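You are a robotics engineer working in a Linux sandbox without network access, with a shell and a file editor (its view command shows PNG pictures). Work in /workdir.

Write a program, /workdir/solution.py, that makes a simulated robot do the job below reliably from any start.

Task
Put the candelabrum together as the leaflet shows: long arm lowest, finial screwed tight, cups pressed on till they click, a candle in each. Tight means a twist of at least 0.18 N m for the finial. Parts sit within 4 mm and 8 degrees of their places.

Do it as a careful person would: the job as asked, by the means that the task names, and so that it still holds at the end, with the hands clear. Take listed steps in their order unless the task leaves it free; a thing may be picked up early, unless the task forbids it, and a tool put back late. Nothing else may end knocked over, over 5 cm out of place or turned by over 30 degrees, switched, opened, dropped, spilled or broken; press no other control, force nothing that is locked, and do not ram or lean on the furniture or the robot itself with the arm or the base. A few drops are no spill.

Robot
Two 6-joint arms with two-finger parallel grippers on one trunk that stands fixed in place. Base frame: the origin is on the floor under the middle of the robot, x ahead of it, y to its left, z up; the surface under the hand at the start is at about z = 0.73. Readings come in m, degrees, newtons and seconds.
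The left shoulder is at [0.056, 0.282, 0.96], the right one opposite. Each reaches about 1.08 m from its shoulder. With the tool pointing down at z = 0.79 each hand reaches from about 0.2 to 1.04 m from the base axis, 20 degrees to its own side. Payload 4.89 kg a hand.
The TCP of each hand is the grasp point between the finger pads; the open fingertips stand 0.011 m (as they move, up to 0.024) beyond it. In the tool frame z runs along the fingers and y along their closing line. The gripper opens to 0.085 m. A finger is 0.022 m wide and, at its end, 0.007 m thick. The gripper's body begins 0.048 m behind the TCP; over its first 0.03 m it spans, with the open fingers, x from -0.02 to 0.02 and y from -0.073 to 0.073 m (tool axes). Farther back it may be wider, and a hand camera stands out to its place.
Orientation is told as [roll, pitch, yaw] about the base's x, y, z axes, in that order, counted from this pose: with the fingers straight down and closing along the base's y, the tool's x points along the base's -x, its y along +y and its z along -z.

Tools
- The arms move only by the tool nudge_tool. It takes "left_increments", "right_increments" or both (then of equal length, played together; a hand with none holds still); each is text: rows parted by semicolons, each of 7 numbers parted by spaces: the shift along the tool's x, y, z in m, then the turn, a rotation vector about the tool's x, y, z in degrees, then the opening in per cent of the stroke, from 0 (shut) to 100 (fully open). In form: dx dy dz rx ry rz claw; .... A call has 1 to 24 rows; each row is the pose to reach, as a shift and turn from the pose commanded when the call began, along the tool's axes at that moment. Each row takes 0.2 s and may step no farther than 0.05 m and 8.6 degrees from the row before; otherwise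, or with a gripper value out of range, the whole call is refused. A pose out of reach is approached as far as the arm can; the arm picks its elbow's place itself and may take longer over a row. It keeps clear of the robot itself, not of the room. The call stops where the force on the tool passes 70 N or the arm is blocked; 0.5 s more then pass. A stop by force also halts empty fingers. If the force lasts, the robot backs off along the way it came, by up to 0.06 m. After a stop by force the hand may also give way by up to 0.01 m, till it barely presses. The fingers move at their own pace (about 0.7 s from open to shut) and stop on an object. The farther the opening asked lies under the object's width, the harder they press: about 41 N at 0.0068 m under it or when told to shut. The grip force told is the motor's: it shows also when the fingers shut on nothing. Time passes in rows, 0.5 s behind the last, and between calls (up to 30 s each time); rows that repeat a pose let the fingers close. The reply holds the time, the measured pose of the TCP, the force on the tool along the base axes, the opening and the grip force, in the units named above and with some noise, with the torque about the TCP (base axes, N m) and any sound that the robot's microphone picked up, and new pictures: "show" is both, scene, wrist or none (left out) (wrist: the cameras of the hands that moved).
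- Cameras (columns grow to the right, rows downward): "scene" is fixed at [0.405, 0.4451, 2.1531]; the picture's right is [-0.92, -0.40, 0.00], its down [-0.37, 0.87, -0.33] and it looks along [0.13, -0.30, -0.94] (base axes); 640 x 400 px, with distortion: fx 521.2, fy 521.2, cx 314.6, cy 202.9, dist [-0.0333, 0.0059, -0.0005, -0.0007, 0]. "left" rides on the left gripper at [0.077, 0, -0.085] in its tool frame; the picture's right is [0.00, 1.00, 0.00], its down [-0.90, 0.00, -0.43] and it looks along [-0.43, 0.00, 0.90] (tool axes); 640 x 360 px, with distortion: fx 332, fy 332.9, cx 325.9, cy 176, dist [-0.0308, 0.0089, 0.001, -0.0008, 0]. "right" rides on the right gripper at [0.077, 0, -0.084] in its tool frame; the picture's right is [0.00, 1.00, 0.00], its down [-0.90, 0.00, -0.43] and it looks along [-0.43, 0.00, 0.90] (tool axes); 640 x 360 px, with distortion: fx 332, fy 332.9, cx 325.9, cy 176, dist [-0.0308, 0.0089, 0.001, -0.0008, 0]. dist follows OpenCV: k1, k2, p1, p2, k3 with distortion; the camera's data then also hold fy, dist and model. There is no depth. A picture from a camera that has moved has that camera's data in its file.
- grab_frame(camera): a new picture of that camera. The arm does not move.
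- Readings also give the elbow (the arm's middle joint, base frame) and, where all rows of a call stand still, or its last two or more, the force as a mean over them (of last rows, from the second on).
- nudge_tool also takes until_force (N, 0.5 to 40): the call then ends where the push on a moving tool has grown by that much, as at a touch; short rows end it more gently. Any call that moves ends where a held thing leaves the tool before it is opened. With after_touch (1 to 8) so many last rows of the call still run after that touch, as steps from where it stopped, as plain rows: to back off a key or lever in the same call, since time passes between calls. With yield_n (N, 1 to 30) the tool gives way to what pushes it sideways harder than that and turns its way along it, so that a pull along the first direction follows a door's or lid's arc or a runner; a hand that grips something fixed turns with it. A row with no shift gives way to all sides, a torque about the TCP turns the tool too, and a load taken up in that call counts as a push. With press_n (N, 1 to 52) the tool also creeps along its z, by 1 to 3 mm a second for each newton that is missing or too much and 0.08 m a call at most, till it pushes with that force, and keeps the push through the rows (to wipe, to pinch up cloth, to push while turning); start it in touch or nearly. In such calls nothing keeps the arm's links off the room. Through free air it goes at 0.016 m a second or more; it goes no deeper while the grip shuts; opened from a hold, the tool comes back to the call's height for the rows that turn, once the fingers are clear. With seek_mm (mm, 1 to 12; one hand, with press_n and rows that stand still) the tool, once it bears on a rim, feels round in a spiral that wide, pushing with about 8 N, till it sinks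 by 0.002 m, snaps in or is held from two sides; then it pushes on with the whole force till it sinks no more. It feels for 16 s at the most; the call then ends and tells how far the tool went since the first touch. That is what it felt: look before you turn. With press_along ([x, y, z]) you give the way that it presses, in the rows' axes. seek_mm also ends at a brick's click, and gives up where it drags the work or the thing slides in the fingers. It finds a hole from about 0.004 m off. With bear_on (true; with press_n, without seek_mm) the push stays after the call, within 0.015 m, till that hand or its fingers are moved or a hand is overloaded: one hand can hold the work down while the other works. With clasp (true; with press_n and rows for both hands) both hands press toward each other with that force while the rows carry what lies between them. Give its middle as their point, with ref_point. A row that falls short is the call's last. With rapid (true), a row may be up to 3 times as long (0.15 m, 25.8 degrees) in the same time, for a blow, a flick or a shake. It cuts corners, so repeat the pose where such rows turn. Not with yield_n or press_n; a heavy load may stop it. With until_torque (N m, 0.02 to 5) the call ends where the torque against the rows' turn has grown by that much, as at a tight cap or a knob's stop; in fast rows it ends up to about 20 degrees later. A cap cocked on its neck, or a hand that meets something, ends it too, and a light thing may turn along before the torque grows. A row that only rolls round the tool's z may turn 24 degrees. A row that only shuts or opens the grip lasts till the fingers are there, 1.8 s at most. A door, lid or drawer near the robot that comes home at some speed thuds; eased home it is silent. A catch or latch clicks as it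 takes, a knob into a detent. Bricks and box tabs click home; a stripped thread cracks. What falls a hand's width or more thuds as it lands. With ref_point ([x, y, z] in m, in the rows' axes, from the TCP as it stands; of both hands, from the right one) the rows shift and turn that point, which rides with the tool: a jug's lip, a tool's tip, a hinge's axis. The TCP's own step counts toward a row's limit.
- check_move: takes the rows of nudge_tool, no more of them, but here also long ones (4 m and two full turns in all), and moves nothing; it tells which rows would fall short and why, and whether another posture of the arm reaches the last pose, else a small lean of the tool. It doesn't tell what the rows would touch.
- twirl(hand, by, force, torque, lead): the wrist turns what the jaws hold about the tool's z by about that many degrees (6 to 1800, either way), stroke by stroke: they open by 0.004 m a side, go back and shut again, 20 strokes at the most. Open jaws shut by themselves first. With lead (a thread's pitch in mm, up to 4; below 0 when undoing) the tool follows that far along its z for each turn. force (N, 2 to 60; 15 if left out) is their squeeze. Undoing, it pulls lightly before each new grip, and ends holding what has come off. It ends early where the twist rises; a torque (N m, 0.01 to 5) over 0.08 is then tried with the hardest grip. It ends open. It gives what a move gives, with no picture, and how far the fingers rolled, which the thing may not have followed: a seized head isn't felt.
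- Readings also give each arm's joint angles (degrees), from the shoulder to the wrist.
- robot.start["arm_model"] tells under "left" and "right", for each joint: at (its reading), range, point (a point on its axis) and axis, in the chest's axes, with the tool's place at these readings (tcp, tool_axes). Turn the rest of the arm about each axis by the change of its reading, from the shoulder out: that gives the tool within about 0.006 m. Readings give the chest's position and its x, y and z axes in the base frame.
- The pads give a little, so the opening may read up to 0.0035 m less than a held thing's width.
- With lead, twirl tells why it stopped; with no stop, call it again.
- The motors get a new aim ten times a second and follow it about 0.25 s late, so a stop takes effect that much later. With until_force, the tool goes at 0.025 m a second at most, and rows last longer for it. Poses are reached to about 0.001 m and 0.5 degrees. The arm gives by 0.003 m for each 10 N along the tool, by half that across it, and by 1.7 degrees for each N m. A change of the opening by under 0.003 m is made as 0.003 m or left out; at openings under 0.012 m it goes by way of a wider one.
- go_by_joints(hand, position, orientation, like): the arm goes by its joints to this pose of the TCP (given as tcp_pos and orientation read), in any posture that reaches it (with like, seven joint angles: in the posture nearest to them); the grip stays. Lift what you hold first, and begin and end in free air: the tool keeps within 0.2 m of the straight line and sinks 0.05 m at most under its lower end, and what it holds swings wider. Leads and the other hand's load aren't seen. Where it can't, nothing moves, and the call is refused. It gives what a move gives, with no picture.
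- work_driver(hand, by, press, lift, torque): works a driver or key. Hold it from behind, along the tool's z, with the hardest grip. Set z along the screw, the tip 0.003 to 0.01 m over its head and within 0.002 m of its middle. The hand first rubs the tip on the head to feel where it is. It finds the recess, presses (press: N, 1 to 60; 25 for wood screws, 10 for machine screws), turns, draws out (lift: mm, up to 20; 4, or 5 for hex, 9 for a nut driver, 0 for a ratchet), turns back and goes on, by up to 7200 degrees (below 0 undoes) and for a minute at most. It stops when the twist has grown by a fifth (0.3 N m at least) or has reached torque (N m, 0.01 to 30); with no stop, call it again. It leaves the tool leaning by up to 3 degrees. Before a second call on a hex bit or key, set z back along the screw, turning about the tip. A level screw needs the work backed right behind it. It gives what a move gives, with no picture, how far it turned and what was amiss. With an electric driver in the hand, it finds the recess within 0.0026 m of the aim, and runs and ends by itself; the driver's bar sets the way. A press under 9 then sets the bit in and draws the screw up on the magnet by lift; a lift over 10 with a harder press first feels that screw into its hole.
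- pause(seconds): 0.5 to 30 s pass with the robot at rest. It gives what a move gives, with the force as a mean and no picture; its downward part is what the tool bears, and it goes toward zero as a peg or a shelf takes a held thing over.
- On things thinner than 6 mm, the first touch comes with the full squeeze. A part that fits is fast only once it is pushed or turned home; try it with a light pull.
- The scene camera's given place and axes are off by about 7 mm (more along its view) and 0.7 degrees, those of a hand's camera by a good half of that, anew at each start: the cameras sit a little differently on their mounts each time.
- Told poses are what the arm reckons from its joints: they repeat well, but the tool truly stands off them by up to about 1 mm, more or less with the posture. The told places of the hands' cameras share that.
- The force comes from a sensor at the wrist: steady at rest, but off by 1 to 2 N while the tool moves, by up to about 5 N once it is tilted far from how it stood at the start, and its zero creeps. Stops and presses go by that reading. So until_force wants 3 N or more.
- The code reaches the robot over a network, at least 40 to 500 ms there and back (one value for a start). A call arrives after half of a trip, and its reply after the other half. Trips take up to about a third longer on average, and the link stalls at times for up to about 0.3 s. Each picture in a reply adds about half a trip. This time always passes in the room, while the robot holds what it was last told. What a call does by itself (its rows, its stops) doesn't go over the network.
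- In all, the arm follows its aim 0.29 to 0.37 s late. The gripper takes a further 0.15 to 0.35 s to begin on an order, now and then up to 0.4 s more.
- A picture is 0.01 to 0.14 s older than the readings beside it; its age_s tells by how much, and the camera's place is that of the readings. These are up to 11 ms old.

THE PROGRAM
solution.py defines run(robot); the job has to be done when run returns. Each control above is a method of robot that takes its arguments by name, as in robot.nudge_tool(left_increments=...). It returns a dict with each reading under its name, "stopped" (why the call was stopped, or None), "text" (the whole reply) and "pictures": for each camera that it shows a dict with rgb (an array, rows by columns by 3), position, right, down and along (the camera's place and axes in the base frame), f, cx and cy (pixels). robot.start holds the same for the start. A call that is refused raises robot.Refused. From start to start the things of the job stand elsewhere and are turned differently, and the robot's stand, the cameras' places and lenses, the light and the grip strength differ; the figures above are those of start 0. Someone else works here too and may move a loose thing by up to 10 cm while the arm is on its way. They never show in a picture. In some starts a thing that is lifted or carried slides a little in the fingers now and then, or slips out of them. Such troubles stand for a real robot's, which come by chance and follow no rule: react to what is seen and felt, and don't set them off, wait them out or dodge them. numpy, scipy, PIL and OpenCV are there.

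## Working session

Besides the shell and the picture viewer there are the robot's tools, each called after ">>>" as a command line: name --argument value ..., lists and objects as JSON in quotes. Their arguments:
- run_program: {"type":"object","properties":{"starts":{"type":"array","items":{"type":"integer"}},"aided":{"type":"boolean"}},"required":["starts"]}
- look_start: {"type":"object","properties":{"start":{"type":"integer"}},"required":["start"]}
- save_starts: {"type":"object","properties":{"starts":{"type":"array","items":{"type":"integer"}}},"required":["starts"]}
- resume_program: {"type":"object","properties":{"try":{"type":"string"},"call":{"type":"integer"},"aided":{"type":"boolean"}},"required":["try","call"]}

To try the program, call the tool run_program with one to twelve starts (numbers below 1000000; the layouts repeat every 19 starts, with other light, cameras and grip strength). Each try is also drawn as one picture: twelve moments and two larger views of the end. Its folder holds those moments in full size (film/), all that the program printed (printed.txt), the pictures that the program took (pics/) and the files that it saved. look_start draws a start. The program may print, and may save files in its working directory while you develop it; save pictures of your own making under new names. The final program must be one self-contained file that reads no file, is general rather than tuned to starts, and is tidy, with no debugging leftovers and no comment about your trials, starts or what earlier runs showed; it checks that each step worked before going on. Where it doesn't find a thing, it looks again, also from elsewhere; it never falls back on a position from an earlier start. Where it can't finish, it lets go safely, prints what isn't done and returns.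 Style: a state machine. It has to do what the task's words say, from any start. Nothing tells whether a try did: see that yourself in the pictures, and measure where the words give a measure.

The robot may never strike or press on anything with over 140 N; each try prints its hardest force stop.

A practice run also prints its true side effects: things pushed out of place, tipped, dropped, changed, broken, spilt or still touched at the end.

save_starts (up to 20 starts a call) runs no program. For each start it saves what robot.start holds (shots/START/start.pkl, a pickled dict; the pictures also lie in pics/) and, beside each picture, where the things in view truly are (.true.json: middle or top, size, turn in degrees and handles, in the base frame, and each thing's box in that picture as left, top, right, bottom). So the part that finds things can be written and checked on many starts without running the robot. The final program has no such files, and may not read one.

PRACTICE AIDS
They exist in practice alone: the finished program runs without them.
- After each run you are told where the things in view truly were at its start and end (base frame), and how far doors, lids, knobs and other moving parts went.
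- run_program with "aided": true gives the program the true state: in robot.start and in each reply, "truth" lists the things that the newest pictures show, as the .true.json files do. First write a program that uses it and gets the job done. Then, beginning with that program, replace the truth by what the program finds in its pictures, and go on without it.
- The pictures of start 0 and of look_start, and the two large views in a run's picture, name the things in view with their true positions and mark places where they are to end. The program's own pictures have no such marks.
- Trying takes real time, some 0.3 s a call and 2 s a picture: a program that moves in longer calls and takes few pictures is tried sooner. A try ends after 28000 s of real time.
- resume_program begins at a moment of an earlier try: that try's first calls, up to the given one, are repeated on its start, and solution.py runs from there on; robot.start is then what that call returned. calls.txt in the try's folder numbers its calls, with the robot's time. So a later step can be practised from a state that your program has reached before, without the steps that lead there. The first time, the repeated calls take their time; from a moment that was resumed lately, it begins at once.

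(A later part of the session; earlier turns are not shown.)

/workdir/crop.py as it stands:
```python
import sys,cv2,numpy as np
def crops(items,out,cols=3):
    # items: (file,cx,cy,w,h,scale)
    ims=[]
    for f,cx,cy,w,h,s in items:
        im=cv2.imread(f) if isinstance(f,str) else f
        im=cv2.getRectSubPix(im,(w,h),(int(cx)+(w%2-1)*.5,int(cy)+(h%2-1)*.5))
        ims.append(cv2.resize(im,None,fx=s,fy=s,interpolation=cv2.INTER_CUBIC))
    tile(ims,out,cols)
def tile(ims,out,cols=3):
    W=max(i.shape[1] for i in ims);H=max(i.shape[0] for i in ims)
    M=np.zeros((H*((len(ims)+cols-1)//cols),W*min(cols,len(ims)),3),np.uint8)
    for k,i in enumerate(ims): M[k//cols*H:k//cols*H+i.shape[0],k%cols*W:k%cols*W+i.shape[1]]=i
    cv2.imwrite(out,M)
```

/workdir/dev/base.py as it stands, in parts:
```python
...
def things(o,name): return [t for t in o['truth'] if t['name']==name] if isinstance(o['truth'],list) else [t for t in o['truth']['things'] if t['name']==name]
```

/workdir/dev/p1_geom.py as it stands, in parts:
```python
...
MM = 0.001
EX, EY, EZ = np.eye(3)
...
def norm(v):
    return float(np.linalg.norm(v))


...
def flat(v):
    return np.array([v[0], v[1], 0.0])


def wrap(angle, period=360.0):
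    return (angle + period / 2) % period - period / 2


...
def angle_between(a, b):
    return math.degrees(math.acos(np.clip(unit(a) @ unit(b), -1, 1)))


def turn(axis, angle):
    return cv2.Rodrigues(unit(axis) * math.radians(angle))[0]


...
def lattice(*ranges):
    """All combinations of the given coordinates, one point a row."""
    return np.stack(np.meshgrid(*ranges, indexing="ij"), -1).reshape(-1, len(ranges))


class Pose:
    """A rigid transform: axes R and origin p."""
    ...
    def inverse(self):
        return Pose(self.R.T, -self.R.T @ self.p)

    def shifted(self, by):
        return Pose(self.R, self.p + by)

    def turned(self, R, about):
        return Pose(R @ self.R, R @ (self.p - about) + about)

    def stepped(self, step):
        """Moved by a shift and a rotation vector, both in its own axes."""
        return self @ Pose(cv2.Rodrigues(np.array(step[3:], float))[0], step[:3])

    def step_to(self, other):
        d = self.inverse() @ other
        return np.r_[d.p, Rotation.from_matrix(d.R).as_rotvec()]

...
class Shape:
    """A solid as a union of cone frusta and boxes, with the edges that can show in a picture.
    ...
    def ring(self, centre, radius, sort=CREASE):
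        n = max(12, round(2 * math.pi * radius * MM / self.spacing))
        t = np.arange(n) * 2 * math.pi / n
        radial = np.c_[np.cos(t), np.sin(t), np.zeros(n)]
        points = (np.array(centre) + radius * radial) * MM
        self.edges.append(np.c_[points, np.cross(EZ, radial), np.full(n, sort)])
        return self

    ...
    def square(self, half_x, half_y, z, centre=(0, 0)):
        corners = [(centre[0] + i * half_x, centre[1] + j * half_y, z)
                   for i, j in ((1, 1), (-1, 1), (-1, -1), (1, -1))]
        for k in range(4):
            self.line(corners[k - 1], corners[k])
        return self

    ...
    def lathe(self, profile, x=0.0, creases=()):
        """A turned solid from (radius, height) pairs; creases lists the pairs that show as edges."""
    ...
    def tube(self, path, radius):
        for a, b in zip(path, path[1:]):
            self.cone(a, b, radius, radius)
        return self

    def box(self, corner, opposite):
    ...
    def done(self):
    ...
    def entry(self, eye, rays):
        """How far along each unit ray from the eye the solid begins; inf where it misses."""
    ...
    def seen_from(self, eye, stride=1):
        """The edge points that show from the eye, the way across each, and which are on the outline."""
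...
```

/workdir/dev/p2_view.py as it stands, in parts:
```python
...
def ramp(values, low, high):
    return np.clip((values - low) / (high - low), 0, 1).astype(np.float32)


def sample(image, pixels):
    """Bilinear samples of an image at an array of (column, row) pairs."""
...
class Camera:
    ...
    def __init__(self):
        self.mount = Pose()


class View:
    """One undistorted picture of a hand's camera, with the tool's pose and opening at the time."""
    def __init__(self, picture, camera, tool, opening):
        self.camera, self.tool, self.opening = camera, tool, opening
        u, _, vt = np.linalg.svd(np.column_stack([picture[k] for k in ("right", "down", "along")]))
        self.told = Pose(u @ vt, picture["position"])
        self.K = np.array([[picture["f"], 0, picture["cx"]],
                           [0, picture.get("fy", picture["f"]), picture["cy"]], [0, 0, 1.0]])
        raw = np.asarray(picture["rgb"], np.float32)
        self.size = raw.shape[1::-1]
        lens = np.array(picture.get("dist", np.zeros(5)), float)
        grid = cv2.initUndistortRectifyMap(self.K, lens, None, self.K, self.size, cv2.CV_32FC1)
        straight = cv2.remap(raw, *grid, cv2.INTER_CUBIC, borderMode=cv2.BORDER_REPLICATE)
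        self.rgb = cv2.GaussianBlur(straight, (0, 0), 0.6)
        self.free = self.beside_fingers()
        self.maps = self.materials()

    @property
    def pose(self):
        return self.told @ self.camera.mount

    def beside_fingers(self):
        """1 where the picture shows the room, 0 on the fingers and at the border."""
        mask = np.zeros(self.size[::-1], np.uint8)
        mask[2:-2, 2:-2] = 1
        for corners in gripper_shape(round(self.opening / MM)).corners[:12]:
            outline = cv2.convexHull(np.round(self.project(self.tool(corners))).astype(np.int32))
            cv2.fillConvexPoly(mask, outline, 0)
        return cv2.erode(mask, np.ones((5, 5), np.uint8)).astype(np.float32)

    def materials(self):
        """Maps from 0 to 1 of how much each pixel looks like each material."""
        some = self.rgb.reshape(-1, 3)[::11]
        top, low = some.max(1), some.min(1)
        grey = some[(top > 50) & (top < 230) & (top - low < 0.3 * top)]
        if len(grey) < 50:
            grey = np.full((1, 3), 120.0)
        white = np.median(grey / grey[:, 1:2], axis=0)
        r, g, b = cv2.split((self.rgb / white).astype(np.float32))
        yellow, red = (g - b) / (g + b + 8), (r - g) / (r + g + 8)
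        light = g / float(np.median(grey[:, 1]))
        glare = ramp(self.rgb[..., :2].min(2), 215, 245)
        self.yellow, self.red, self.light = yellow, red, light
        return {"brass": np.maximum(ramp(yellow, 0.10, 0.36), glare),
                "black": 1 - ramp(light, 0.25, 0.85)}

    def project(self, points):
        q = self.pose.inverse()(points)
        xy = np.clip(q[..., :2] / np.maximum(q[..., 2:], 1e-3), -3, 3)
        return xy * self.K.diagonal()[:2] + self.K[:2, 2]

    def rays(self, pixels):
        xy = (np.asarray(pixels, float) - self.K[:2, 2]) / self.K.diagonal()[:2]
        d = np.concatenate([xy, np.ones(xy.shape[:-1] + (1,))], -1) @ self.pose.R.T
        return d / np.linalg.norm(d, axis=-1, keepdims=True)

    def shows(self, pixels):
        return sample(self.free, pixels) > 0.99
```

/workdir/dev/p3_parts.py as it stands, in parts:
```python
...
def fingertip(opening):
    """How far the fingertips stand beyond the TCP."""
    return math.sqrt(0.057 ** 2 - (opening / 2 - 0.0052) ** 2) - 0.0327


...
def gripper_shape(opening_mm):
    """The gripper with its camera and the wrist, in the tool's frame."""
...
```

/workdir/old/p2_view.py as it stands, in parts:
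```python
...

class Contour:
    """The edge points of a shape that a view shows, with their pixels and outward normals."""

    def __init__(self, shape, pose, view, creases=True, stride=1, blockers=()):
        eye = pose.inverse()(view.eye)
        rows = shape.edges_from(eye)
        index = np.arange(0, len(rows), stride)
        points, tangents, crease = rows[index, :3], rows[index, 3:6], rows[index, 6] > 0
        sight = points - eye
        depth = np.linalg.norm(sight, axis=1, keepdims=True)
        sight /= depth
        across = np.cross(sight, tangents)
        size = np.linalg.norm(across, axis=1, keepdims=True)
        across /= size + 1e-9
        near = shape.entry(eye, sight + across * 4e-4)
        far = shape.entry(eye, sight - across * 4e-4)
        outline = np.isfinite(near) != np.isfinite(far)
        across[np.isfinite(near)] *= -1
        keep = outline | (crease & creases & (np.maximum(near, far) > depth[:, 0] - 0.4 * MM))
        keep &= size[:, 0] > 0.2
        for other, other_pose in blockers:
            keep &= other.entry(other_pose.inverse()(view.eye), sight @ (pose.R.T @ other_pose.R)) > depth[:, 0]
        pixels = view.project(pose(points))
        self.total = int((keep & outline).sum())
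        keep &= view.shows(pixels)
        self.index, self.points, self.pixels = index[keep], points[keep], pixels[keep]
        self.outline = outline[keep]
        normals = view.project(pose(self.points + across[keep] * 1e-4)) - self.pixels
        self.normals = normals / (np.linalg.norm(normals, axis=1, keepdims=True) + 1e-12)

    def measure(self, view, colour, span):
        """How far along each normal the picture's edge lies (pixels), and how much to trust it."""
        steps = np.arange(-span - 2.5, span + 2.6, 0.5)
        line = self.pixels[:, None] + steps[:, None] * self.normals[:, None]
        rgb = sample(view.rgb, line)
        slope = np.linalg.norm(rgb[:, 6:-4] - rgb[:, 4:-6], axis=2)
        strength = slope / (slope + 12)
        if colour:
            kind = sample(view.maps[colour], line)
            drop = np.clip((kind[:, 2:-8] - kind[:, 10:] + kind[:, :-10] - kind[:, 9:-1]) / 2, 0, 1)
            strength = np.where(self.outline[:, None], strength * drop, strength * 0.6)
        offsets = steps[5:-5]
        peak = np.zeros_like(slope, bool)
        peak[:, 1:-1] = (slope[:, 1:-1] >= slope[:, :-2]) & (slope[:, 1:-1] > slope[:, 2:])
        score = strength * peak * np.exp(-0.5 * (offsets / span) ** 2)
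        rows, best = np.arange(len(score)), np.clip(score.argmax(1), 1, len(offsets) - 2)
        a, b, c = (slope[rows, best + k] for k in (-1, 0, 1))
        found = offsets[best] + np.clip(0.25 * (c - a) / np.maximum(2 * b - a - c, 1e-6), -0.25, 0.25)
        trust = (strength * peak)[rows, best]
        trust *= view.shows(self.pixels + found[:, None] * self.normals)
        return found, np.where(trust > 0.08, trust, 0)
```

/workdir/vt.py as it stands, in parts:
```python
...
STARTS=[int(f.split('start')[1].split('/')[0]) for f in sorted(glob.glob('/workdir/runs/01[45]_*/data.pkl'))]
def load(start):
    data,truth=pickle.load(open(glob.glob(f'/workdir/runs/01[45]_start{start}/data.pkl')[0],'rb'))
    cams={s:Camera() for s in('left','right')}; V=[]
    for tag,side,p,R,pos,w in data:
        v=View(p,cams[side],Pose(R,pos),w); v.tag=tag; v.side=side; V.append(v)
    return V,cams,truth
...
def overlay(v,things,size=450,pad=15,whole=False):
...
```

View /workdir/v/a.png

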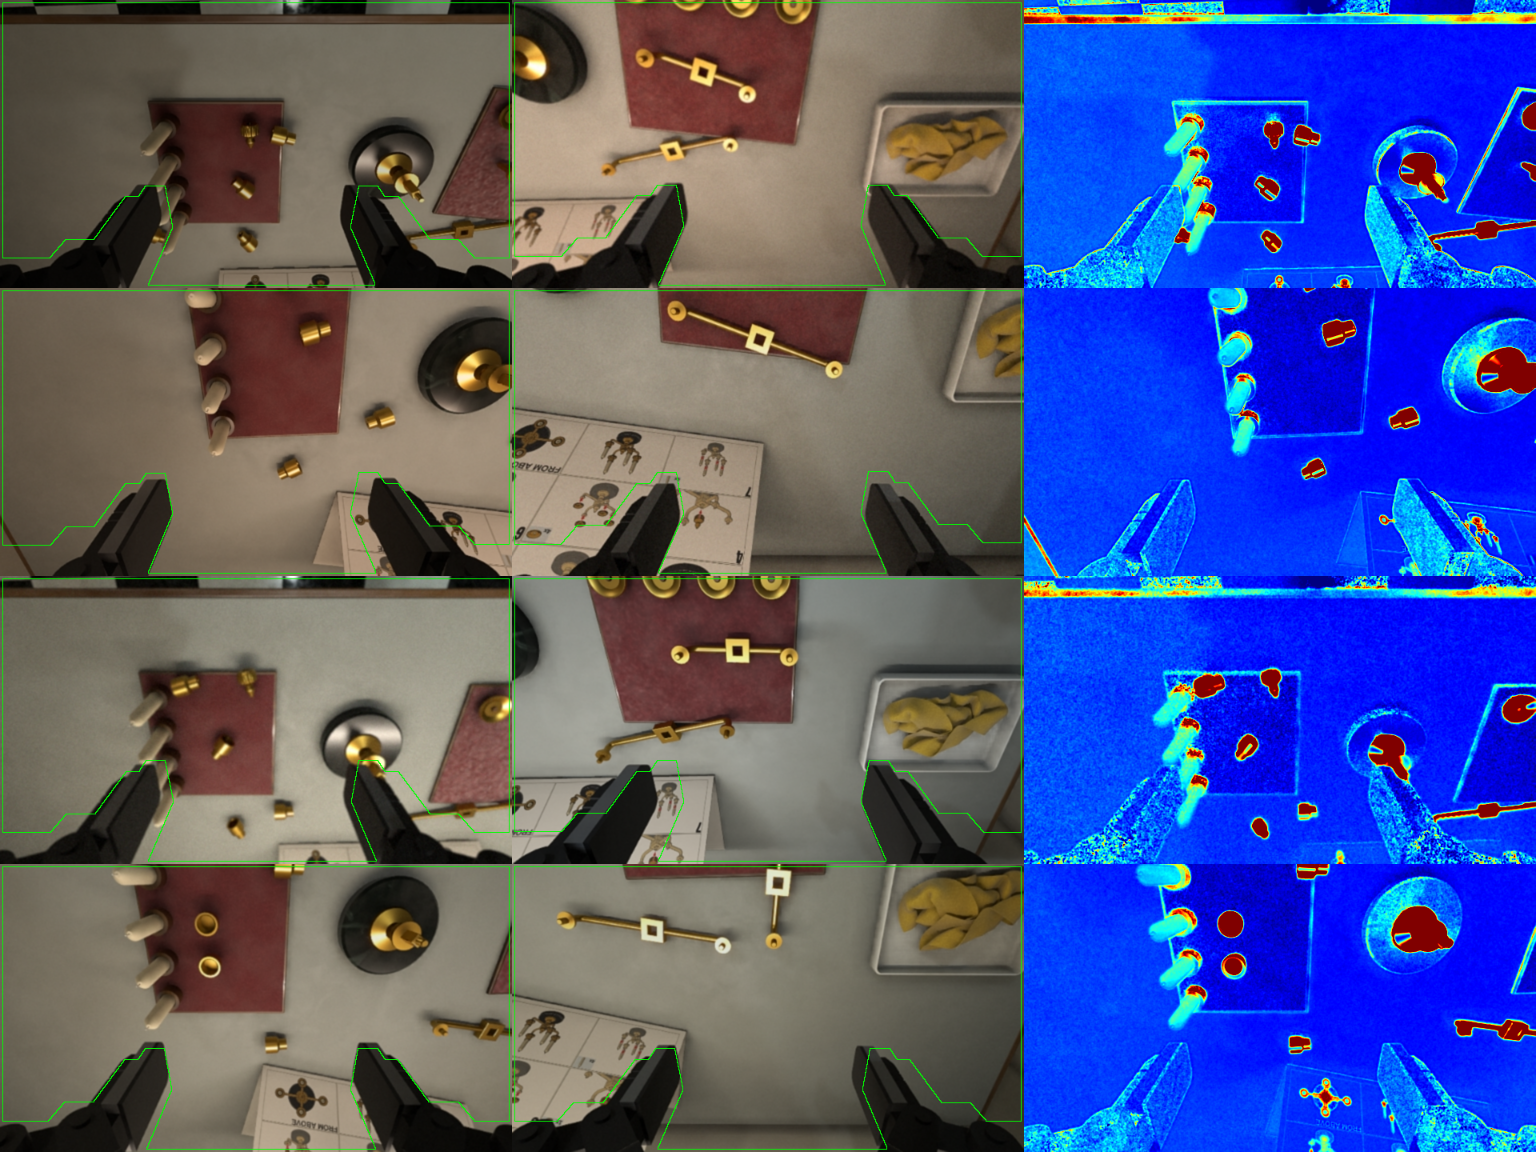

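```bash
cd /workdir; python3 - <<'EOF'
s=open('dev/p2_view.py').read()
s=s.replace('''        self.mount = Pose()

''','''        self.mount = Pose()
        self.calibrated = False

''',1)
s=s.replace('''        self.free = self.beside_fingers()
        self.maps = self.materials()
''','''        self.maps = self.materials()
        self.mask_fingers()
''')
i=s.index('    def beside_fingers'); j=s.index('    def materials')
s=s[:i]+'''    def mask_fingers(self):
        """Marks where the picture shows the room: neither the fingers nor the border."""
        fingers = np.zeros(self.size[::-1], np.uint8)
        for corners in gripper_shape(round(self.opening / MM)).corners[:10]:
            outline = cv2.convexHull(np.round(self.project(self.tool(corners))).astype(np.int32))
            cv2.fillConvexPoly(fingers, outline, 1)
        margin = 5 if self.camera.calibrated else 45
        self.free = 1 - cv2.dilate(fingers, np.ones((margin, margin), np.uint8)).astype(np.float32)
        self.free[[0, 1, -2, -1]] = self.free[:, [0, 1, -2, -1]] = 0

'''+s[j:]
i=s.index('        self.yellow, self.red'); j=s.index('    def project')
s=s[:i]+'''        self.yellow, self.red, self.light = yellow, red, light
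        soft = cv2.GaussianBlur(yellow, (0, 0), 0.8)
        return {"brass": np.maximum(ramp(yellow, 0.10, 0.36) * ramp(yellow - red, -0.05, 0.1), glare),
                "black": 1 - ramp(light, 0.25, 0.85),
                "wax": ramp(soft, 0.025, 0.07) * ramp(-soft, -0.26, -0.17) * ramp(-red, -0.15, -0.08)
                * ramp(light, 0.3, 0.5),
                "table": ramp(-np.abs(soft), -0.08, -0.05) * ramp(-np.abs(red), -0.09, -0.06)
                * ramp(light, 0.35, 0.5)}

'''+s[j:]
s+='''

class Contour:
    """The edge points of a shape that a view shows, with their pixels and outward normals."""

    def __init__(self, shape, pose, view, others=()):
        self.shape, self.view = shape, view
        eye = view.pose.p
        self.scale = view.K[0, 0] / norm(eye - pose((shape.low + shape.high) / 2))
        stride = max(1, round(2.5 / (self.scale * shape.spacing)))
        points, across, outline = shape.seen_from(pose.inverse()(eye), stride)
        points, across = pose(points), across @ pose.R.T
        pixels = view.project(points)
        keep = view.shows(pixels) if shape.colour != "pad" else np.ones(len(points), bool)
        depth = np.linalg.norm(points - eye, axis=1)
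        beside = points + across * MM - eye
        beside /= np.linalg.norm(beside, axis=1, keepdims=True)
        for other, place in others:
            line = place((other.low + other.high) / 2) - eye
            near = keep & (np.linalg.norm(np.cross(beside, line), axis=1) < norm(other.high - other.low) / 2)
            if near.any():
                hit = other.entry(place.inverse()(eye), beside[near] @ place.R)
                keep[near] &= hit > depth[near] - 3 * MM
                outline[near] &= np.isinf(hit) | (other.colour != shape.colour)
        self.points, self.pixels, self.outline = points[keep], pixels[keep], outline[keep]
        normals = view.project(self.points + across[keep] * 1e-4) - self.pixels
        self.normals = normals / (np.linalg.norm(normals, axis=1, keepdims=True) + 1e-12)

    def measure(self, span):
        """How far along each normal the picture's edge lies (pixels), and how much to trust it."""
        steps = np.arange(-round(2 * span) - 5, round(2 * span) + 6) / 2
        line = self.pixels[:, None] + steps[:, None] * self.normals[:, None]
        rgb = sample(self.view.rgb, line)
        slope = np.linalg.norm(rgb[:, 6:-4] - rgb[:, 4:-6], axis=2)
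        like = sample(self.view.maps.get(self.shape.colour, self.view.maps["black"]), line)
        drop = np.clip((like[:, 2:-8] - like[:, 10:] + like[:, :-10] - like[:, 9:-1]) / 2, 0, 1)
        strength = slope / (slope + 12) * np.where(self.outline[:, None], drop, 0.4)
        offsets = steps[5:-5]
        strength[:, [0, -1]] = 0
        strength[:, 1:-1] *= (slope[:, 1:-1] >= slope[:, :-2]) & (slope[:, 1:-1] > slope[:, 2:])
        best = np.clip((strength * np.exp(-0.5 * (offsets / span) ** 2)).argmax(1), 1, len(offsets) - 2)
        rows = np.arange(len(best))
        a, b, c = (slope[rows, best + k] for k in (-1, 0, 1))
        found = offsets[best] + np.clip(0.25 * (c - a) / np.maximum(2 * b - a - c, 1e-6), -0.25, 0.25)
        return found, np.where(strength[rows, best] > 0.08, strength[rows, best], 0)

    def sensitivity(self):
        """How each offset changes with a shift of its point, in the camera's axes; and the points there."""
        q = self.view.pose.inverse()(self.points)
        g = self.normals * self.view.K.diagonal()[:2] / q[:, 2:]
        return np.c_[g, -(g * q[:, :2]).sum(1) / q[:, 2]], q
'''
open('dev/p2_view.py','w').write(s)
EOF
cat >> dev/p3_parts.py <<'EOF'


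def pad_shape(opening_mm):
    """The finger pads alone."""
    half, tip = opening_mm / 2, fingertip(opening_mm * MM) / MM
    shape = Shape("pad")
    for side in (-1, 1):
        shape.box((-11, side * half, tip - 37), (11, side * (half + 6.6), tip))
    shape.edges = [np.vstack(shape.edges)]
    shape.edges[0] = shape.edges[0][np.abs(shape.edges[0][:, 1]) < (half + 0.1) * MM]
    return shape.done()


class Kind:
    """A sort of part. Its frame has z along its axis and the origin in its bottom face.

    Each rest is a way it may lie: its tilt about its y axis and the step of the headings to try."""

    def __init__(self, name, pieces, rests, width=0.0):
        self.name, self.pieces, self.rests, self.width = name, [p.done() for p in pieces], rests, width * MM
        self.hull = np.vstack([piece.hull for piece in self.pieces])
        low, high = self.hull.min(0), self.hull.max(0)
        self.middle, self.radius = (low + high) / 2, norm(high - low) / 2

    def distance(self, points):
        return np.min([piece.distance(points) for piece in self.pieces], axis=0)

    @functools.cached_property
    def cloud(self):
        """Points all over the part."""
        low, high = self.hull.min(0), self.hull.max(0)
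        grid = lattice(*(np.linspace(a, b, round((b - a) / (5 * MM)) + 1) for a, b in zip(low, high)))
        return np.vstack([grid[self.distance(grid) < 0.5 * MM], self.hull[::4]])


class Thing:
    """A part and where it is."""

    def __init__(self, kind, pose, score=0.0):
        self.kind, self.pose, self.score = kind, pose, score

    @property
    def middle(self):
        return self.pose(self.kind.middle)

    @property
    def bottom(self):
        return float(self.pose(self.kind.hull)[:, 2].min())

    @property
    def tilt(self):
        return angle_between(self.pose.z, EZ)


def arm_kind(name, span, height):
    """A cross arm: a hub with a square hole and two rods that bend up to a flange and a peg."""
    shape = Shape().box((-15.7, -15.7, 0), (15.7, 15.7, 14)).square(6.9, 6.9, 14)
    for side in (-1, 1):
        bend = [(side * (span - 11.3 * (1 - math.sin(t))), 0, 7 + 11.3 * (1 - math.cos(t)))
                for t in np.radians([0, 30, 60, 90])]
        shape.tube([(side * 15.7, 0, 7), *bend, (side * span, 0, height - 22)], 4.4)
        shape.lathe([(6.3, height - 22), (11, height - 16), (11, height - 12), (3.9, height - 12),
                     (3.9, height - 1), (2.9, height)], side * span, creases=(2, 5))
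    kind = Kind(name, [shape], [(0, 3), (12, 3)], width=32)
    kind.flanges = [np.array([side * span, 0, height - 12]) * MM for side in (-1, 1)]
    return kind


FOOT = Kind("foot", [
    Shape("black").lathe([(66.2, 0), (66.2, 22.3), (62, 26)], creases=(1,)),
    Shape().lathe([(30, 26), (28.3, 30), (11, 37), (9, 43), (13.4, 50), (13.4, 53), (9, 60), (17.1, 66),
                   (17.1, 70)], creases=(1, 8))
    .box((-5.75, -5.75, 70), (5.75, 5.75, 97.5)).lathe([(3.9, 97.5), (3.9, 109), (3.1, 110)], creases=(2,))],
    [(0, 360)])
LONG_ARM = arm_kind("long arm", 105, 46)
SHORT_ARM = arm_kind("short arm", 68, 56)
FINIAL = Kind("finial", [
    Shape().lathe([(10.7, 0), (14.1, 4.5), (14.1, 15.6), (5.3, 23), (7.5, 29.5), (2.2, 41)])],
    [(0, 360), (90, 15), (113, 15)], width=28)
PAN = Kind("drip pan", [
    Shape().lathe([(14, 0), (22.7, 3), (22.7, 7)], creases=(0, 2))
    .ring((0, 0, 2.1), 13.2, Shape.SUNK).ring((0, 0, 2.1), 4.6, Shape.SUNK)],
    [(0, 360), (180, 360)], width=45)
CUP = Kind("cup", [
    Shape().lathe([(9.4, 0), (9.4, 12), (14.4, 16), (14.4, 36)], creases=(0, 3))
    .ring((0, 0, 36), 12).ring((0, 0, 0), 4.6)],
    [(0, 360), (90, 15), (72, 15), (180, 360)], width=28.6)
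CANDLE = Kind("candle", [
    Shape("wax").lathe([(10.2, 0), (10.2, 30), (10.2, 50), (10.2, 70), (10.2, 90), (3, 100)])],
    [(0, 360), (90, 6)], width=20.2)
LOOSE_KINDS = (LONG_ARM, SHORT_ARM, PAN, CUP, FINIAL, CANDLE)
EOF
cat > dev/p4_fit.py <<'EOF'


# ---------------------------------------------------------------- finding and measuring parts

def contours(things, views, around=()):
    solids = [(piece, thing.pose) for thing in (*things, *around) for piece in thing.kind.pieces]
    own = sum(len(thing.kind.pieces) for thing in things)
    found = (Contour(*solids[k], view, solids[:k] + solids[k + 1:]) for view in views for k in range(own))
    return [contour for contour in found if len(contour.points)]


def agreement(things, views, around=()):
    """The share of the things' outline, as far as it is in view, that lies on an edge of the pictures."""
    good = total = 0.0
    for contour in contours(things, views, around):
        limit = max(1.2, 0.6 * MM * contour.scale)
        offsets, trust = contour.measure(2 * limit)
        weight = np.where(contour.outline, 1.0, 0.3)
        good += weight @ (ramp(trust, 0.05, 0.25) * np.exp(-0.5 * (offsets / limit) ** 2))
        total += weight.sum()
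    return good / (total + 4)


def fit(things, views, give, spans, around=(), axes=np.eye(3), focus=None, camera=None):
    """Moves the things, as one body, till their edges lie on those of the pictures.

    give is how far they may be off along and about the axes (mm, degrees), spans how far edges are
    sought in each round (mm). Edges near the focus count most. A camera's mount is fitted along with them."""
    mount_give = (4, 4, 4, 1, 1, 1) if camera else (1e-6,) * 6
    spread = np.r_[give, mount_give] * np.tile(np.repeat([MM, math.radians(1)], 3), 2)
    moved = np.zeros(12)
    for span in spans:
        pivot = things[0].middle if focus is None else focus
        seen = contours(things, views, around)
        pads = [Contour(pad_shape(v.opening / MM), v.tool, v) for v in views[::2]] if camera else []
        rows = []
        for contour in seen + pads:
            reach = max(1.5, span * MM * contour.scale)
            offsets, trust = contour.measure(reach)
            g, q = contour.sensitivity()
            pull = g @ contour.view.pose.R.T * (contour not in pads)
            if focus is not None:
                trust = trust / (1 + ((contour.points - focus) ** 2).sum(1) / (50 * MM) ** 2)
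            rows.append(np.c_[pull @ axes, np.cross(contour.points - pivot, pull) @ axes, -g, -np.cross(q, g),
                              offsets, trust, np.full(len(g), reach)])
        if not rows:
            break
        table = np.vstack(rows)
        J, (offsets, trust, reach) = table[:, :12] * spread, table[:, 12:].T
        step = np.zeros(12)
        for share in (1, 0.5, 0.3, 0.3):
            weight = 0.3 * trust / (1 + ((offsets - J @ step) / (share * reach)) ** 2) / (0.3 * reach)
            step = np.linalg.solve(J.T @ (J * weight[:, None]) + np.eye(12), J.T @ (weight * offsets) - moved)
        moved += step
        step *= spread
        R = cv2.Rodrigues(axes @ step[3:6])[0]
        for thing in things:
            thing.pose = thing.pose.turned(R, pivot).shifted(axes @ step[:3])
        if camera:
            camera.mount = camera.mount.stepped(step[6:])


class TopView:
    """Level slices through a region. Each cell tells how much it looks like a material in the views."""

    CELL, LAYER = 2 * MM, 4 * MM

    def __init__(self, views, low, high):
        self.views, self.low = views, np.array(low[:2])
        self.size = tuple(np.ceil((np.array(high[:2]) - self.low) / self.CELL).astype(int))
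        pixels = [lattice(np.arange(view.size[1]), np.arange(view.size[0]))[:, ::-1] for view in views]
        self.weights = [(np.maximum(-view.rays(px)[:, 2], 0) ** 3).reshape(view.free.shape).astype(np.float32)
                        * view.free for view, px in zip(views, pixels)]
        self.slices = {}

    def slice(self, material, layer):
        if (material, layer) not in self.slices:
            total = np.zeros((*self.size[::-1], 2), np.float32)
            for view, weight in zip(self.views, self.weights):
                origin = np.r_[self.low, layer * self.LAYER] - view.pose.p
                warp = view.K @ view.pose.R.T @ np.column_stack([self.CELL * EX, self.CELL * EY, origin])
                total += cv2.warpPerspective(cv2.merge([view.maps[material] * weight, weight]), warp, self.size,
                                             flags=cv2.INTER_LINEAR | cv2.WARP_INVERSE_MAP)
            self.slices[material, layer] = total[..., 0] / (total[..., 1] + 0.02)
        return self.slices[material, layer]

    def mean(self, material, places, probes):
        """The mean, for each place (x, y), over the probes (shift in x and y, height)."""
        total = np.zeros(len(places))
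        layers = np.round(probes[:, 2] / self.LAYER).astype(int)
        for layer in set(layers):
            cells = (places[:, None] + probes[layers == layer, :2] - self.low) / self.CELL
            total += sample(self.slice(material, layer), cells).sum(1)
        return total / len(probes)

    def matches(self, kind, tilt, step, floor):
        """Likely poses of a part that rests so on this floor, with their scores, best first."""
        shape, rest = kind.pieces[0], turn(EY, tilt)
        middle = rest @ kind.middle
        lift = EZ * (floor - (kind.hull @ rest.T)[:, 2].min()) - flat(middle)
        points, across, outline = shape.seen_from(rest.T @ (middle + 10 * EZ))
        some = np.flatnonzero(outline)[::max(1, outline.sum() // 50)]
        inner, outer = ((points[some] + across[some] * by * MM) @ rest.T + lift for by in (-2.5, 3.5))
        core = inner[np.argsort(np.linalg.norm(inner[:, :2], axis=1))[:6]]
        layer = self.slice(shape.colour, round(core[:, 2].mean() / self.LAYER))
        reach = 2 * round(norm(core[0, :2]) / self.CELL) + 1
        near = cv2.blur(layer, (reach + 2, reach + 2)) > 0.25
        places = np.argwhere(near)[:, ::-1] * self.CELL + self.low
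        if not len(places):
            return []
        yaws = range(0, 360, step)
        scores = np.array([self.mean(shape.colour, places, inner @ turn(EZ, yaw).T)
                           - self.mean(shape.colour, places, outer @ turn(EZ, yaw).T) for yaw in yaws])
        found = []
        while len(found) < 12 and scores.max() > 0.25:
            k, at = np.unravel_index(scores.argmax(), scores.shape)
            spin = turn(EZ, yaws[k])
            found.append(Thing(kind, Pose(spin @ rest, spin @ lift + flat(places[at])), scores[k, at]))
            alike = np.abs(wrap(np.array(yaws) - yaws[k])) < 60
            scores[np.ix_(alike, np.linalg.norm(places - places[at], axis=1) < 0.7 * kind.radius)] = 0
        return found
EOF
cat > t7.py <<'EOF'
from vt import *
def tr(truth,n): return [t for t in truth if t['name']==n]
res={}
for s in STARTS:
    V,cams,truth=load(s); f=tr(truth,'candelabrum foot')[0]; ft=np.array([*f['centre'][:2],0.73])
    for side in cams:
        t0=time.time()
        sv=[v for v in V if v.side==side and v.tag=='survey']; cv=[v for v in V if v.side==side and v.tag=='cal']
        m=TopView(sv,(0.35,-0.4),(1.05,0.4)).matches(FOOT,0,360,0.73)
        foot=m[0]; e0=(foot.pose.p-ft)*1000
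        foot.pose=Pose(turn(EZ,f['yaw']),foot.pose.p)
        fit([foot],cv,(15,15,5,.01,.01,.01),(20,14,10,7,5,3,2,1.5,1,1),camera=cams[side])
        st=Pose().step_to(cams[side].mount)
        print(s,side,[round(float(x.score),2) for x in m[:3]],e0[:2].round(0),'err',((foot.pose.p-ft)*1000).round(1),'mount',(st[:3]*1000).round(1),np.degrees(st[3:]).round(2),'agr %.2f'%agreement([foot],cv),'%.1fs'%(time.time()-t0))
        res[s,side]=(cams[side].mount.R,cams[side].mount.p,foot.pose.p)
pickle.dump(res,open('mounts.pkl','wb'))
EOF
python3 t7.py
```

```text
100 left [0.41] [-4.  8.] err [-0.6  0.2 -3.2] mount [-2.5  3.7 -2.2] [ 0.57 -0.17 -0.16] agr 0.68 0.9s
100 right [0.47] [-2. -6.] err [-0.7  0.2 -1.2] mount [ 5.6  3.  -4.2] [ 0.54 -0.07 -0.07] agr 0.76 0.8s
101 left [0.29] [-8.  6.] err [-0.6 -0.6 -2. ] mount [-2.8  2.3 -6. ] [-0.44 -0.16  0.04] agr 0.74 0.8s
101 right [0.5] [-6.  2.] err [ 0.2 -0.5 -1.6] mount [-1.2  1.1  6.2] [-0.24 -0.16 -0.19] agr 0.72 0.9s
102 left [0.47] [-7. -2.] err [-0.2 -0.2 -2. ] mount [1.  4.1 1.9] [-0.06  0.18 -0.33] agr 0.76 0.8s
102 right [0.49, 0.27] [ -1. -10.] err [ 0.2 -0.8 -2. ] mount [ 3.6  2.2 -5.2] [0.48 0.12 0.16] agr 0.72 0.8s
103 left [0.51] [2. 5.] err [ 0.8 -0.3 -1.4] mount [-2.   1.4 -2.2] [ 0.57 -0.09  0.09] agr 0.70 0.8s
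103 right [0.52] [-2. -1.] err [ 0.9 -0.2 -1.1] mount [ 1.1 -0.   2.6] [-0.06  0.04 -0.28] agr 0.79 0.9s
104 left [0.52] [2. 0.] err [ 0.   0.9 -1.5] mount [-0.3 -1.1  1.2] [ 0.5   0.07 -0.05] agr 0.75 0.8s
104 right [0.4] [-4.  8.] err [0.5 0.5 0. ] mount [-1.6  1.2  7.2] [-0.06 -0.55  0.42] agr 0.81 0.7s
105 left [0.51] [-5.  7.] err [-0.4  0.3 -1.2] mount [-1.9  3.5 -1.2] [ 0.39 -0.22 -0.13] agr 0.78 0.7s
105 right [0.54] [-3.  1.] err [-0.6  0.2 -1.6] mount [ 0.2 -0.5  3.4] [-0.03 -0.03 -0.35] agr 0.80 0.7s
106 left [0.45] [-2. -1.] err [-0.2 -0.2 -2.2] mount [ 0.4  0.2 -0.9] [ 0.23  0.31 -0.02] agr 0.71 0.7s
106 right [0.36] [ 0. -3.] err [-0.2 -0.5 -1.3] mount [-1.2 -0.7 -6.6] [0.32 0.03 0.09] agr 0.79 0.7s
108 left [0.53] [-1.  1.] err [ 0.  -0.3 -1.6] mount [-1.3  2.1  2.3] [ 0.5  -0.1   0.06] agr 0.75 0.8s
108 right [0.36] [-1.  1.] err [-0.2 -0.8 -1. ] mount [-2.5  2.  -5.6] [ 0.58 -0.11 -0.2 ] agr 0.71 0.8s
109 left [0.43] [ -8. -12.] err [-0.2  0.4 -1.1] mount [ 4.2  2.5 12.9] [-0.1   0.43 -0.17] agr 0.77 0.7s
109 right [0.42] [-2. -6.] err [-0.3  0.3 -2. ] mount [ 4.1  1.5 -1.1] [ 0.25  0.25 -0.1 ] agr 0.66 0.9s
111 left [0.39] [-1. -3.] err [-0.1 -0.3 -2.3] mount [ 0.8  2.6 -0.4] [ 0.51  0.28 -0.15] agr 0.67 0.9s
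111 right [0.37] [-7. -1.] err [ 0.   0.  -1.1] mount [-3.7  7.8 -4.3] [ 0.54 -0.14  0.28] agr 0.80 0.8s
112 left [0.42] [-5.  5.] err [-0.5  0.9 -1.1] mount [ 2.4  2.1 -9.9] [-0.14  0.21 -0.24] agr 0.75 0.8s
112 right [0.46] [-7. -1.] err [-0.1  0.3 -1.6] mount [0.2 5.2 0.1] [-0.08  0.17 -0.16] agr 0.77 0.8s
114 left [0.43] [-3.  2.] err [-0.4 -0.1 -1.7] mount [-2.8  3.2  2.3] [0.25 0.1  0.71] agr 0.76 0.8s
114 right [0.34] [-5. -2.] err [ 0.4 -0.3 -0.6] mount [-1.7  4.  -6.1] [-0.24  0.13  0.21] agr 0.82 0.8s
```

```bash
cd /workdir; cat > t8.py <<'EOF'
from vt import *
res=pickle.load(open('mounts.pkl','rb'))
s=104
V,cams,truth=load(s); f=[t for t in truth if t['name']=='candelabrum foot'][0]
side='right'
R,p,fp=res[s,side]; cams[side].mount=Pose(R,p); cams[side].calibrated=True
cv=[v for v in V if v.side==side and v.tag=='cal']
for v in cv: v.mask_fingers()
foot=Thing(FOOT,Pose(turn(EZ,f['yaw']),fp))
ims=[overlay(v,[foot],size=600) for v in (cv[1],cv[3],cv[8])]
class K: pieces=[pad_shape(cv[0].opening/MM)]
ims.append(overlay(cv[0],[Thing(K,cv[0].tool)],size=1200)[:, :600]); ims.append(overlay(cv[0],[Thing(K,cv[0].tool)],size=1200)[:, 600:])
tile(ims,'v/a.png',3)
EOF
python3 t8.py
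```

```text
(no output)
```

View /workdir/v/a.png

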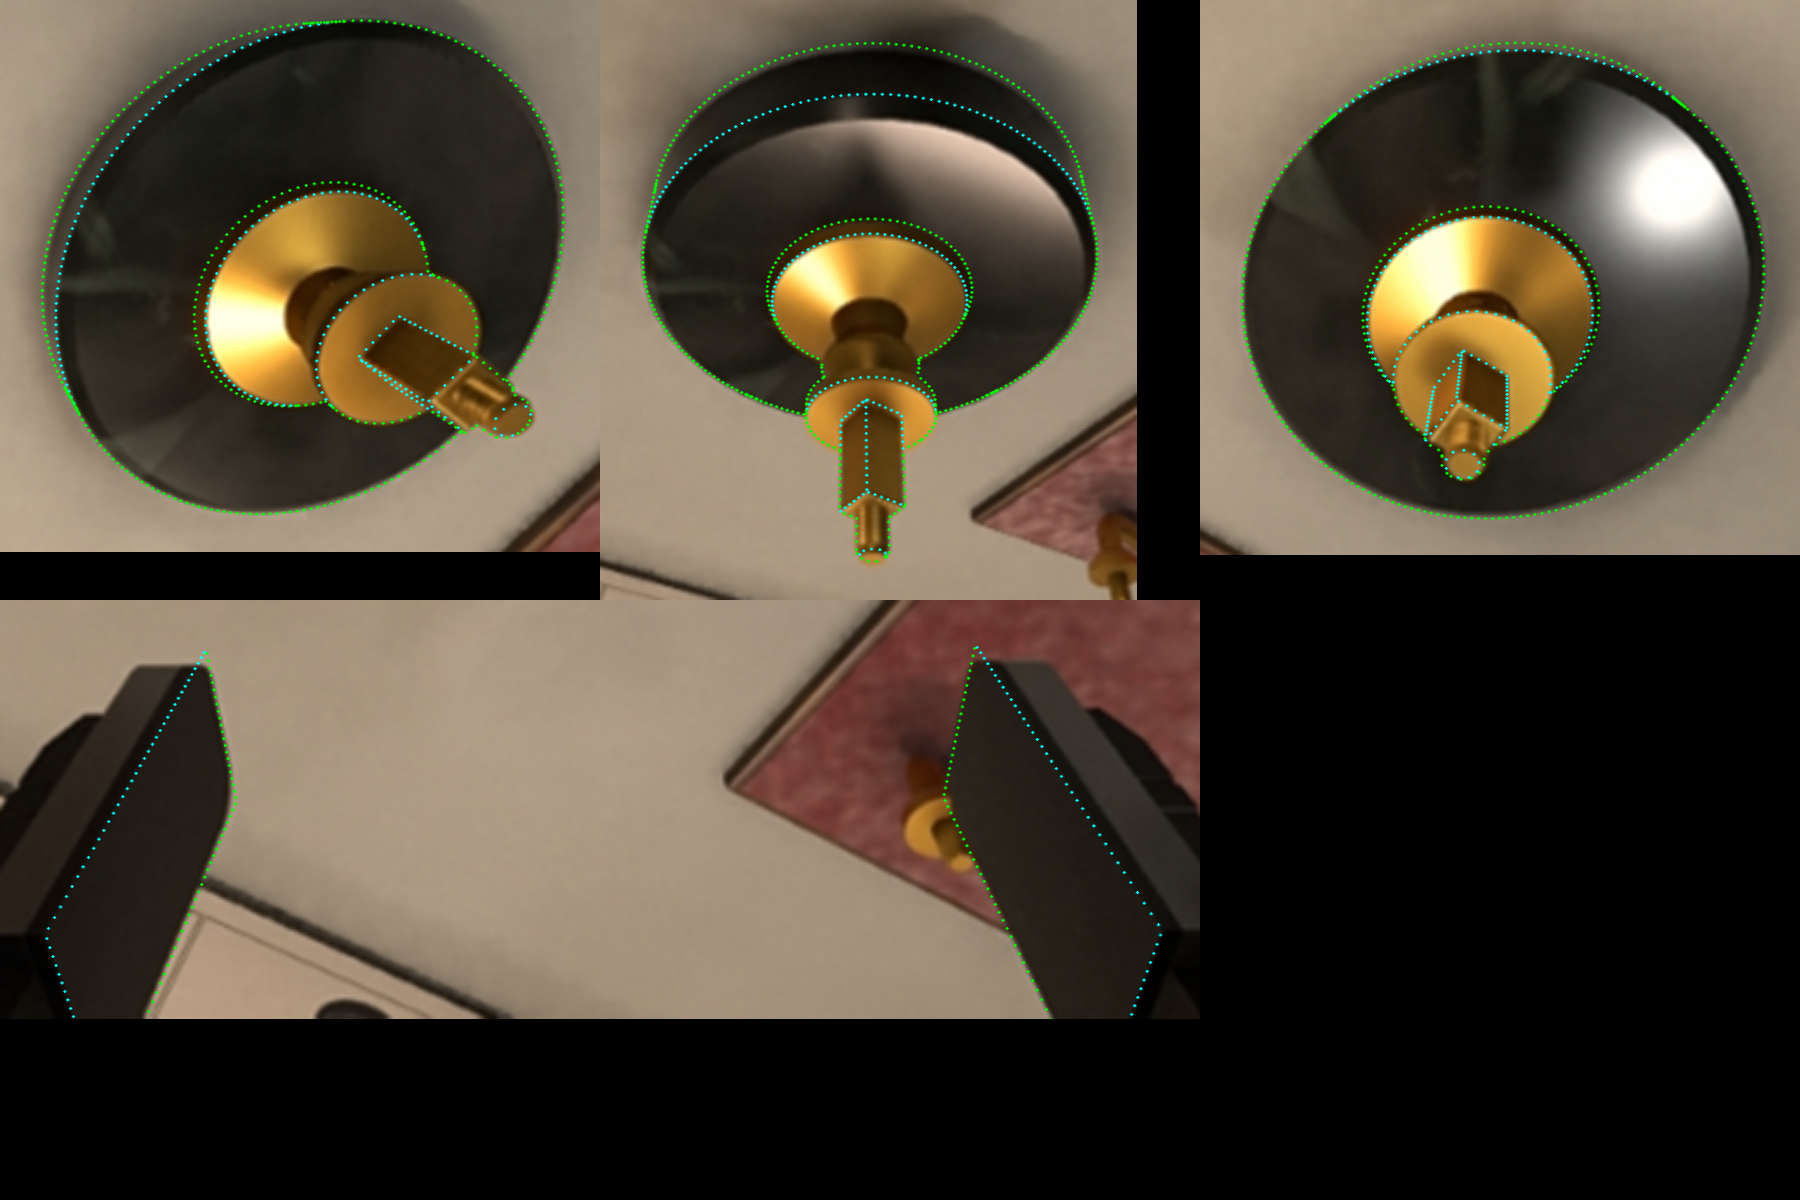

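```bash
cd /workdir; cat > t9.py <<'EOF'
from vt import *
res=pickle.load(open('mounts.pkl','rb'))
D=dict(R0=66.2,z0=0.,R1=66.2,z1=22.3,R2=59.,z2=26.,R3=30.,z3=26.,R4=28.3,z4=30.,R5=17.1,z5=70.,ph=0.,pt=0.,px=11.,pn=11.)
keys=list(D)
def build(D):
    k=Kind('foot',[Shape('black').lathe([(D['R0'],D['z0']),(D['R1'],D['z1']),(D['R2'],D['z2'])],creases=(1,2)),
      Shape().lathe([(D['R3'],D['z3']),(D['R4'],D['z4']),(11,37),(9,43),(13.4,50),(13.4,53),(9,60),(D['R5'],66),(D['R5'],D['z5'])],creases=(1,8)).box((-5.75,-5.75,70),(5.75,5.75,97.5)).lathe([(3.9,97.5),(3.9,109),(3.1,110)],creases=(2,))],[])
    return k
def pads(D,o):
    half,tip=o/2+D['ph'],fingertip(o*MM)/MM+D['pt']; s=Shape('pad')
    for side in(-1,1):
        s.box((-D['px'],side*half,tip-37),(D['pn'],side*(half+6.6),tip))
    s.edges=[]
    for side in(-1,1):
        s.line((-7,side*half,tip),(7,side*half,tip)).line((-D['px'],side*half,tip-4),(-D['px'],side*half,tip-30))
    return s.done()
S=[]
for s in STARTS:
    V,cams,truth=load(s); f=[t for t in truth if t['name']=='candelabrum foot'][0]
    for side in cams:
        R,p,fp=res[s,side]; cams[side].mount=Pose(R,p); cams[side].calibrated=True
        cv=[v for v in V if v.side==side and v.tag=='cal']
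        for v in cv:
            v.mask_fingers()
            if len(sys.argv)>1: v.rgb=(np.clip(v.rgb,0,255)/255)**float(sys.argv[1])*400
            v.maps={k:v.maps[k] for k in('brass','black')}; del v.yellow,v.red,v.light
        S.append([cv,cams[side],Pose(turn(EZ,f['yaw']),fp)])
for it,span in enumerate((3,2,1.5,1,1,1)):
    kind=build(D); n=len(keys); A=np.eye(n)*3.0; b=np.zeros(n); back=[]; allr=[]
    for cv,cam,P in S:
        rows=[]
        for c in contours([Thing(kind,P)],cv)+[Contour(pads(D,v.opening/MM),v.tool,v) for v in cv]:
            reach=max(1.5,span*MM*c.scale); off,tr=c.measure(reach); g,q=c.sensitivity(); pull=g@c.view.pose.R.T
            Jd=np.zeros((len(g),n))
            if c.shape.colour=='pad':
                L=c.view.tool.inverse()(c.points)/MM; pl=pull@c.view.tool.R*MM
                Jd[:,keys.index('ph')]=pl[:,1]*np.sign(L[:,1]); far=L[:,0]<-8
                Jd[:,keys.index('pt')]=pl[:,2]*~far; Jd[:,keys.index('px')]=-pl[:,0]*far; pull=pull*0
            else:
                L=P.inverse()(c.points)/MM; r=np.hypot(L[:,0],L[:,1]); pl=pull@P.R*MM
                for k in range(6):
                    on=(abs(r-D[f'R{k}'])<.01)&(abs(L[:,2]-D[f'z{k}'])<.01)
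                    Jd[:,keys.index(f'R{k}')]=on*(pl[:,:2]*L[:,:2]).sum(1)/r; Jd[:,keys.index(f'z{k}')]=on*pl[:,2]
            rows.append(np.c_[Jd,pull*MM,-g*MM,-np.cross(q,g)*0.01,off,tr/(1+(off/(.4*reach))**2)])
        T=np.vstack(rows); J,r,w=T[:,:-2],T[:,-2],T[:,-1]; allr.append(r[w>0.05])
        H=J.T@(J*w[:,None])+np.eye(n+9)*1e-3; g=J.T@(w*r)
        H[n+2,n+2]+=1e3; g[n+2]+=1e3*(0.73-P.p[2])/MM
        Hi=np.linalg.inv(H[n:,n:]); A+=H[:n,:n]-H[:n,n:]@Hi@H[n:,:n]; b+=g[:n]-H[:n,n:]@Hi@g[n:]; back.append((Hi,H[n:,:n],g[n:]))
    x=np.linalg.solve(A,b)
    for k,d in zip(keys,x): D[k]+=d
    for e,(Hi,Hc,g) in zip(S,back):
        y=Hi@(g-Hc@x); e[2]=e[2].shifted(y[:3]*MM); e[1].mount=e[1].mount.stepped(np.r_[y[3:6]*MM,y[6:]*0.01])
    print(np.median(abs(np.concatenate(allr))).round(3),{k:round(float(v),2) for k,v in D.items()})
kind=build(D); import vt; vt.pad_shape=lambda o:pads(D,o); E=[]
for cv,cam,P in S:
    t=Thing(kind,P); fit([t],cv,(15,15,5,.01,.01,.01),(2,1.5,1,1),camera=cam); E.append((t.pose.p[2]-.73)*1000)
print(np.round(E,1),np.std(E))
EOF
python3 t9.py; python3 t9.py 2.0
```

```text
0.477 {'R0': 65.36, 'z0': 0.08, 'R1': 65.86, 'z1': 21.92, 'R2': 59.02, 'z2': 25.63, 'R3': 29.7, 'z3': 25.32, 'R4': 28.17, 'z4': 30.14, 'R5': 17.14, 'z5': 70.23, 'ph': 0.66, 'pt': 1.11, 'px': 12.05, 'pn': 11.0}
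0.323 {'R0': 65.08, 'z0': -0.47, 'R1': 65.8, 'z1': 21.97, 'R2': 58.98, 'z2': 25.65, 'R3': 29.63, 'z3': 25.04, 'R4': 28.14, 'z4': 30.15, 'R5': 17.13, 'z5': 70.26, 'ph': 1.04, 'pt': 2.11, 'px': 12.76, 'pn': 11.0}
0.305 {'R0': 64.95, 'z0': -0.9, 'R1': 65.79, 'z1': 21.98, 'R2': 58.99, 'z2': 25.53, 'R3': 29.61, 'z3': 24.9, 'R4': 28.13, 'z4': 30.11, 'R5': 17.13, 'z5': 70.25, 'ph': 1.32, 'pt': 2.8, 'px': 13.26, 'pn': 11.0}
0.289 {'R0': 64.9, 'z0': -1.22, 'R1': 65.79, 'z1': 21.96, 'R2': 59.01, 'z2': 25.41, 'R3': 29.63, 'z3': 24.9, 'R4': 28.12, 'z4': 30.08, 'R5': 17.12, 'z5': 70.24, 'ph': 1.51, 'pt': 3.25, 'px': 13.59, 'pn': 11.0}
0.287 {'R0': 64.86, 'z0': -1.54, 'R1': 65.79, 'z1': 21.95, 'R2': 59.04, 'z2': 25.33, 'R3': 29.64, 'z3': 24.91, 'R4': 28.12, 'z4': 30.06, 'R5': 17.12, 'z5': 70.23, 'ph': 1.66, 'pt': 3.61, 'px': 13.88, 'pn': 11.0}
0.286 {'R0': 64.81, 'z0': -1.9, 'R1': 65.78, 'z1': 21.94, 'R2': 59.05, 'z2': 25.26, 'R3': 29.64, 'z3': 24.93, 'R4': 28.12, 'z4': 30.05, 'R5': 17.12, 'z5': 70.22, 'ph': 1.77, 'pt': 3.86, 'px': 14.07, 'pn': 11.0}
[-1.7  0.3 -0.5 -0.3 -0.6 -0.3  0.2  0.2  0.1  1.   0.3 -0.4 -0.6  0.2 -0.1  0.5  0.  -0.3 -0.6  0.5  0.6 -0.1 -0.5  0.9] 0.5729852185610548
0.456 {'R0': 65.54, 'z0': 0.53, 'R1': 66.07, 'z1': 22.03, 'R2': 59.3, 'z2': 25.17, 'R3': 29.67, 'z3': 24.84, 'R4': 27.95, 'z4': 30.3, 'R5': 17.0, 'z5': 70.35, 'ph': 0.54, 'pt': 1.06, 'px': 12.08, 'pn': 11.0}
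0.299 {'R0': 65.25, 'z0': -0.34, 'R1': 66.03, 'z1': 22.05, 'R2': 59.28, 'z2': 25.04, 'R3': 29.58, 'z3': 24.09, 'R4': 27.9, 'z4': 30.22, 'R5': 16.98, 'z5': 70.37, 'ph': 0.85, 'pt': 1.97, 'px': 12.7, 'pn': 11.0}
0.278 {'R0': 65.13, 'z0': -0.84, 'R1': 66.02, 'z1': 22.02, 'R2': 59.25, 'z2': 25.08, 'R3': 29.55, 'z3': 23.63, 'R4': 27.88, 'z4': 30.15, 'R5': 16.97, 'z5': 70.35, 'ph': 1.1, 'pt': 2.61, 'px': 13.15, 'pn': 11.0}
0.259 {'R0': 65.09, 'z0': -1.12, 'R1': 66.03, 'z1': 21.98, 'R2': 59.23, 'z2': 25.12, 'R3': 29.53, 'z3': 23.3, 'R4': 27.88, 'z4': 30.09, 'R5': 16.96, 'z5': 70.33, 'ph': 1.28, 'pt': 3.04, 'px': 13.48, 'pn': 11.0}
0.257 {'R0': 65.05, 'z0': -1.38, 'R1': 66.03, 'z1': 21.95, 'R2': 59.22, 'z2': 25.16, 'R3': 29.51, 'z3': 22.95, 'R4': 27.87, 'z4': 30.06, 'R5': 16.96, 'z5': 70.31, 'ph': 1.42, 'pt': 3.39, 'px': 13.76, 'pn': 11.0}
0.256 {'R0': 65.02, 'z0': -1.61, 'R1': 66.03, 'z1': 21.93, 'R2': 59.22, 'z2': 25.18, 'R3': 29.49, 'z3': 22.65, 'R4': 27.88, 'z4': 30.04, 'R5': 16.96, 'z5': 70.29, 'ph': 1.53, 'pt': 3.65, 'px': 13.96, 'pn': 11.0}
[-1.4  0.2 -0.5 -0.2 -0.8 -0.1  0.3  0.1  0.   0.8  0.2 -0.5 -0.5  0.1 -0.   0.7 -0.1 -0.  -0.5  0.4  0.6 -0.1 -0.6  0.7] 0.5109385395757806
```

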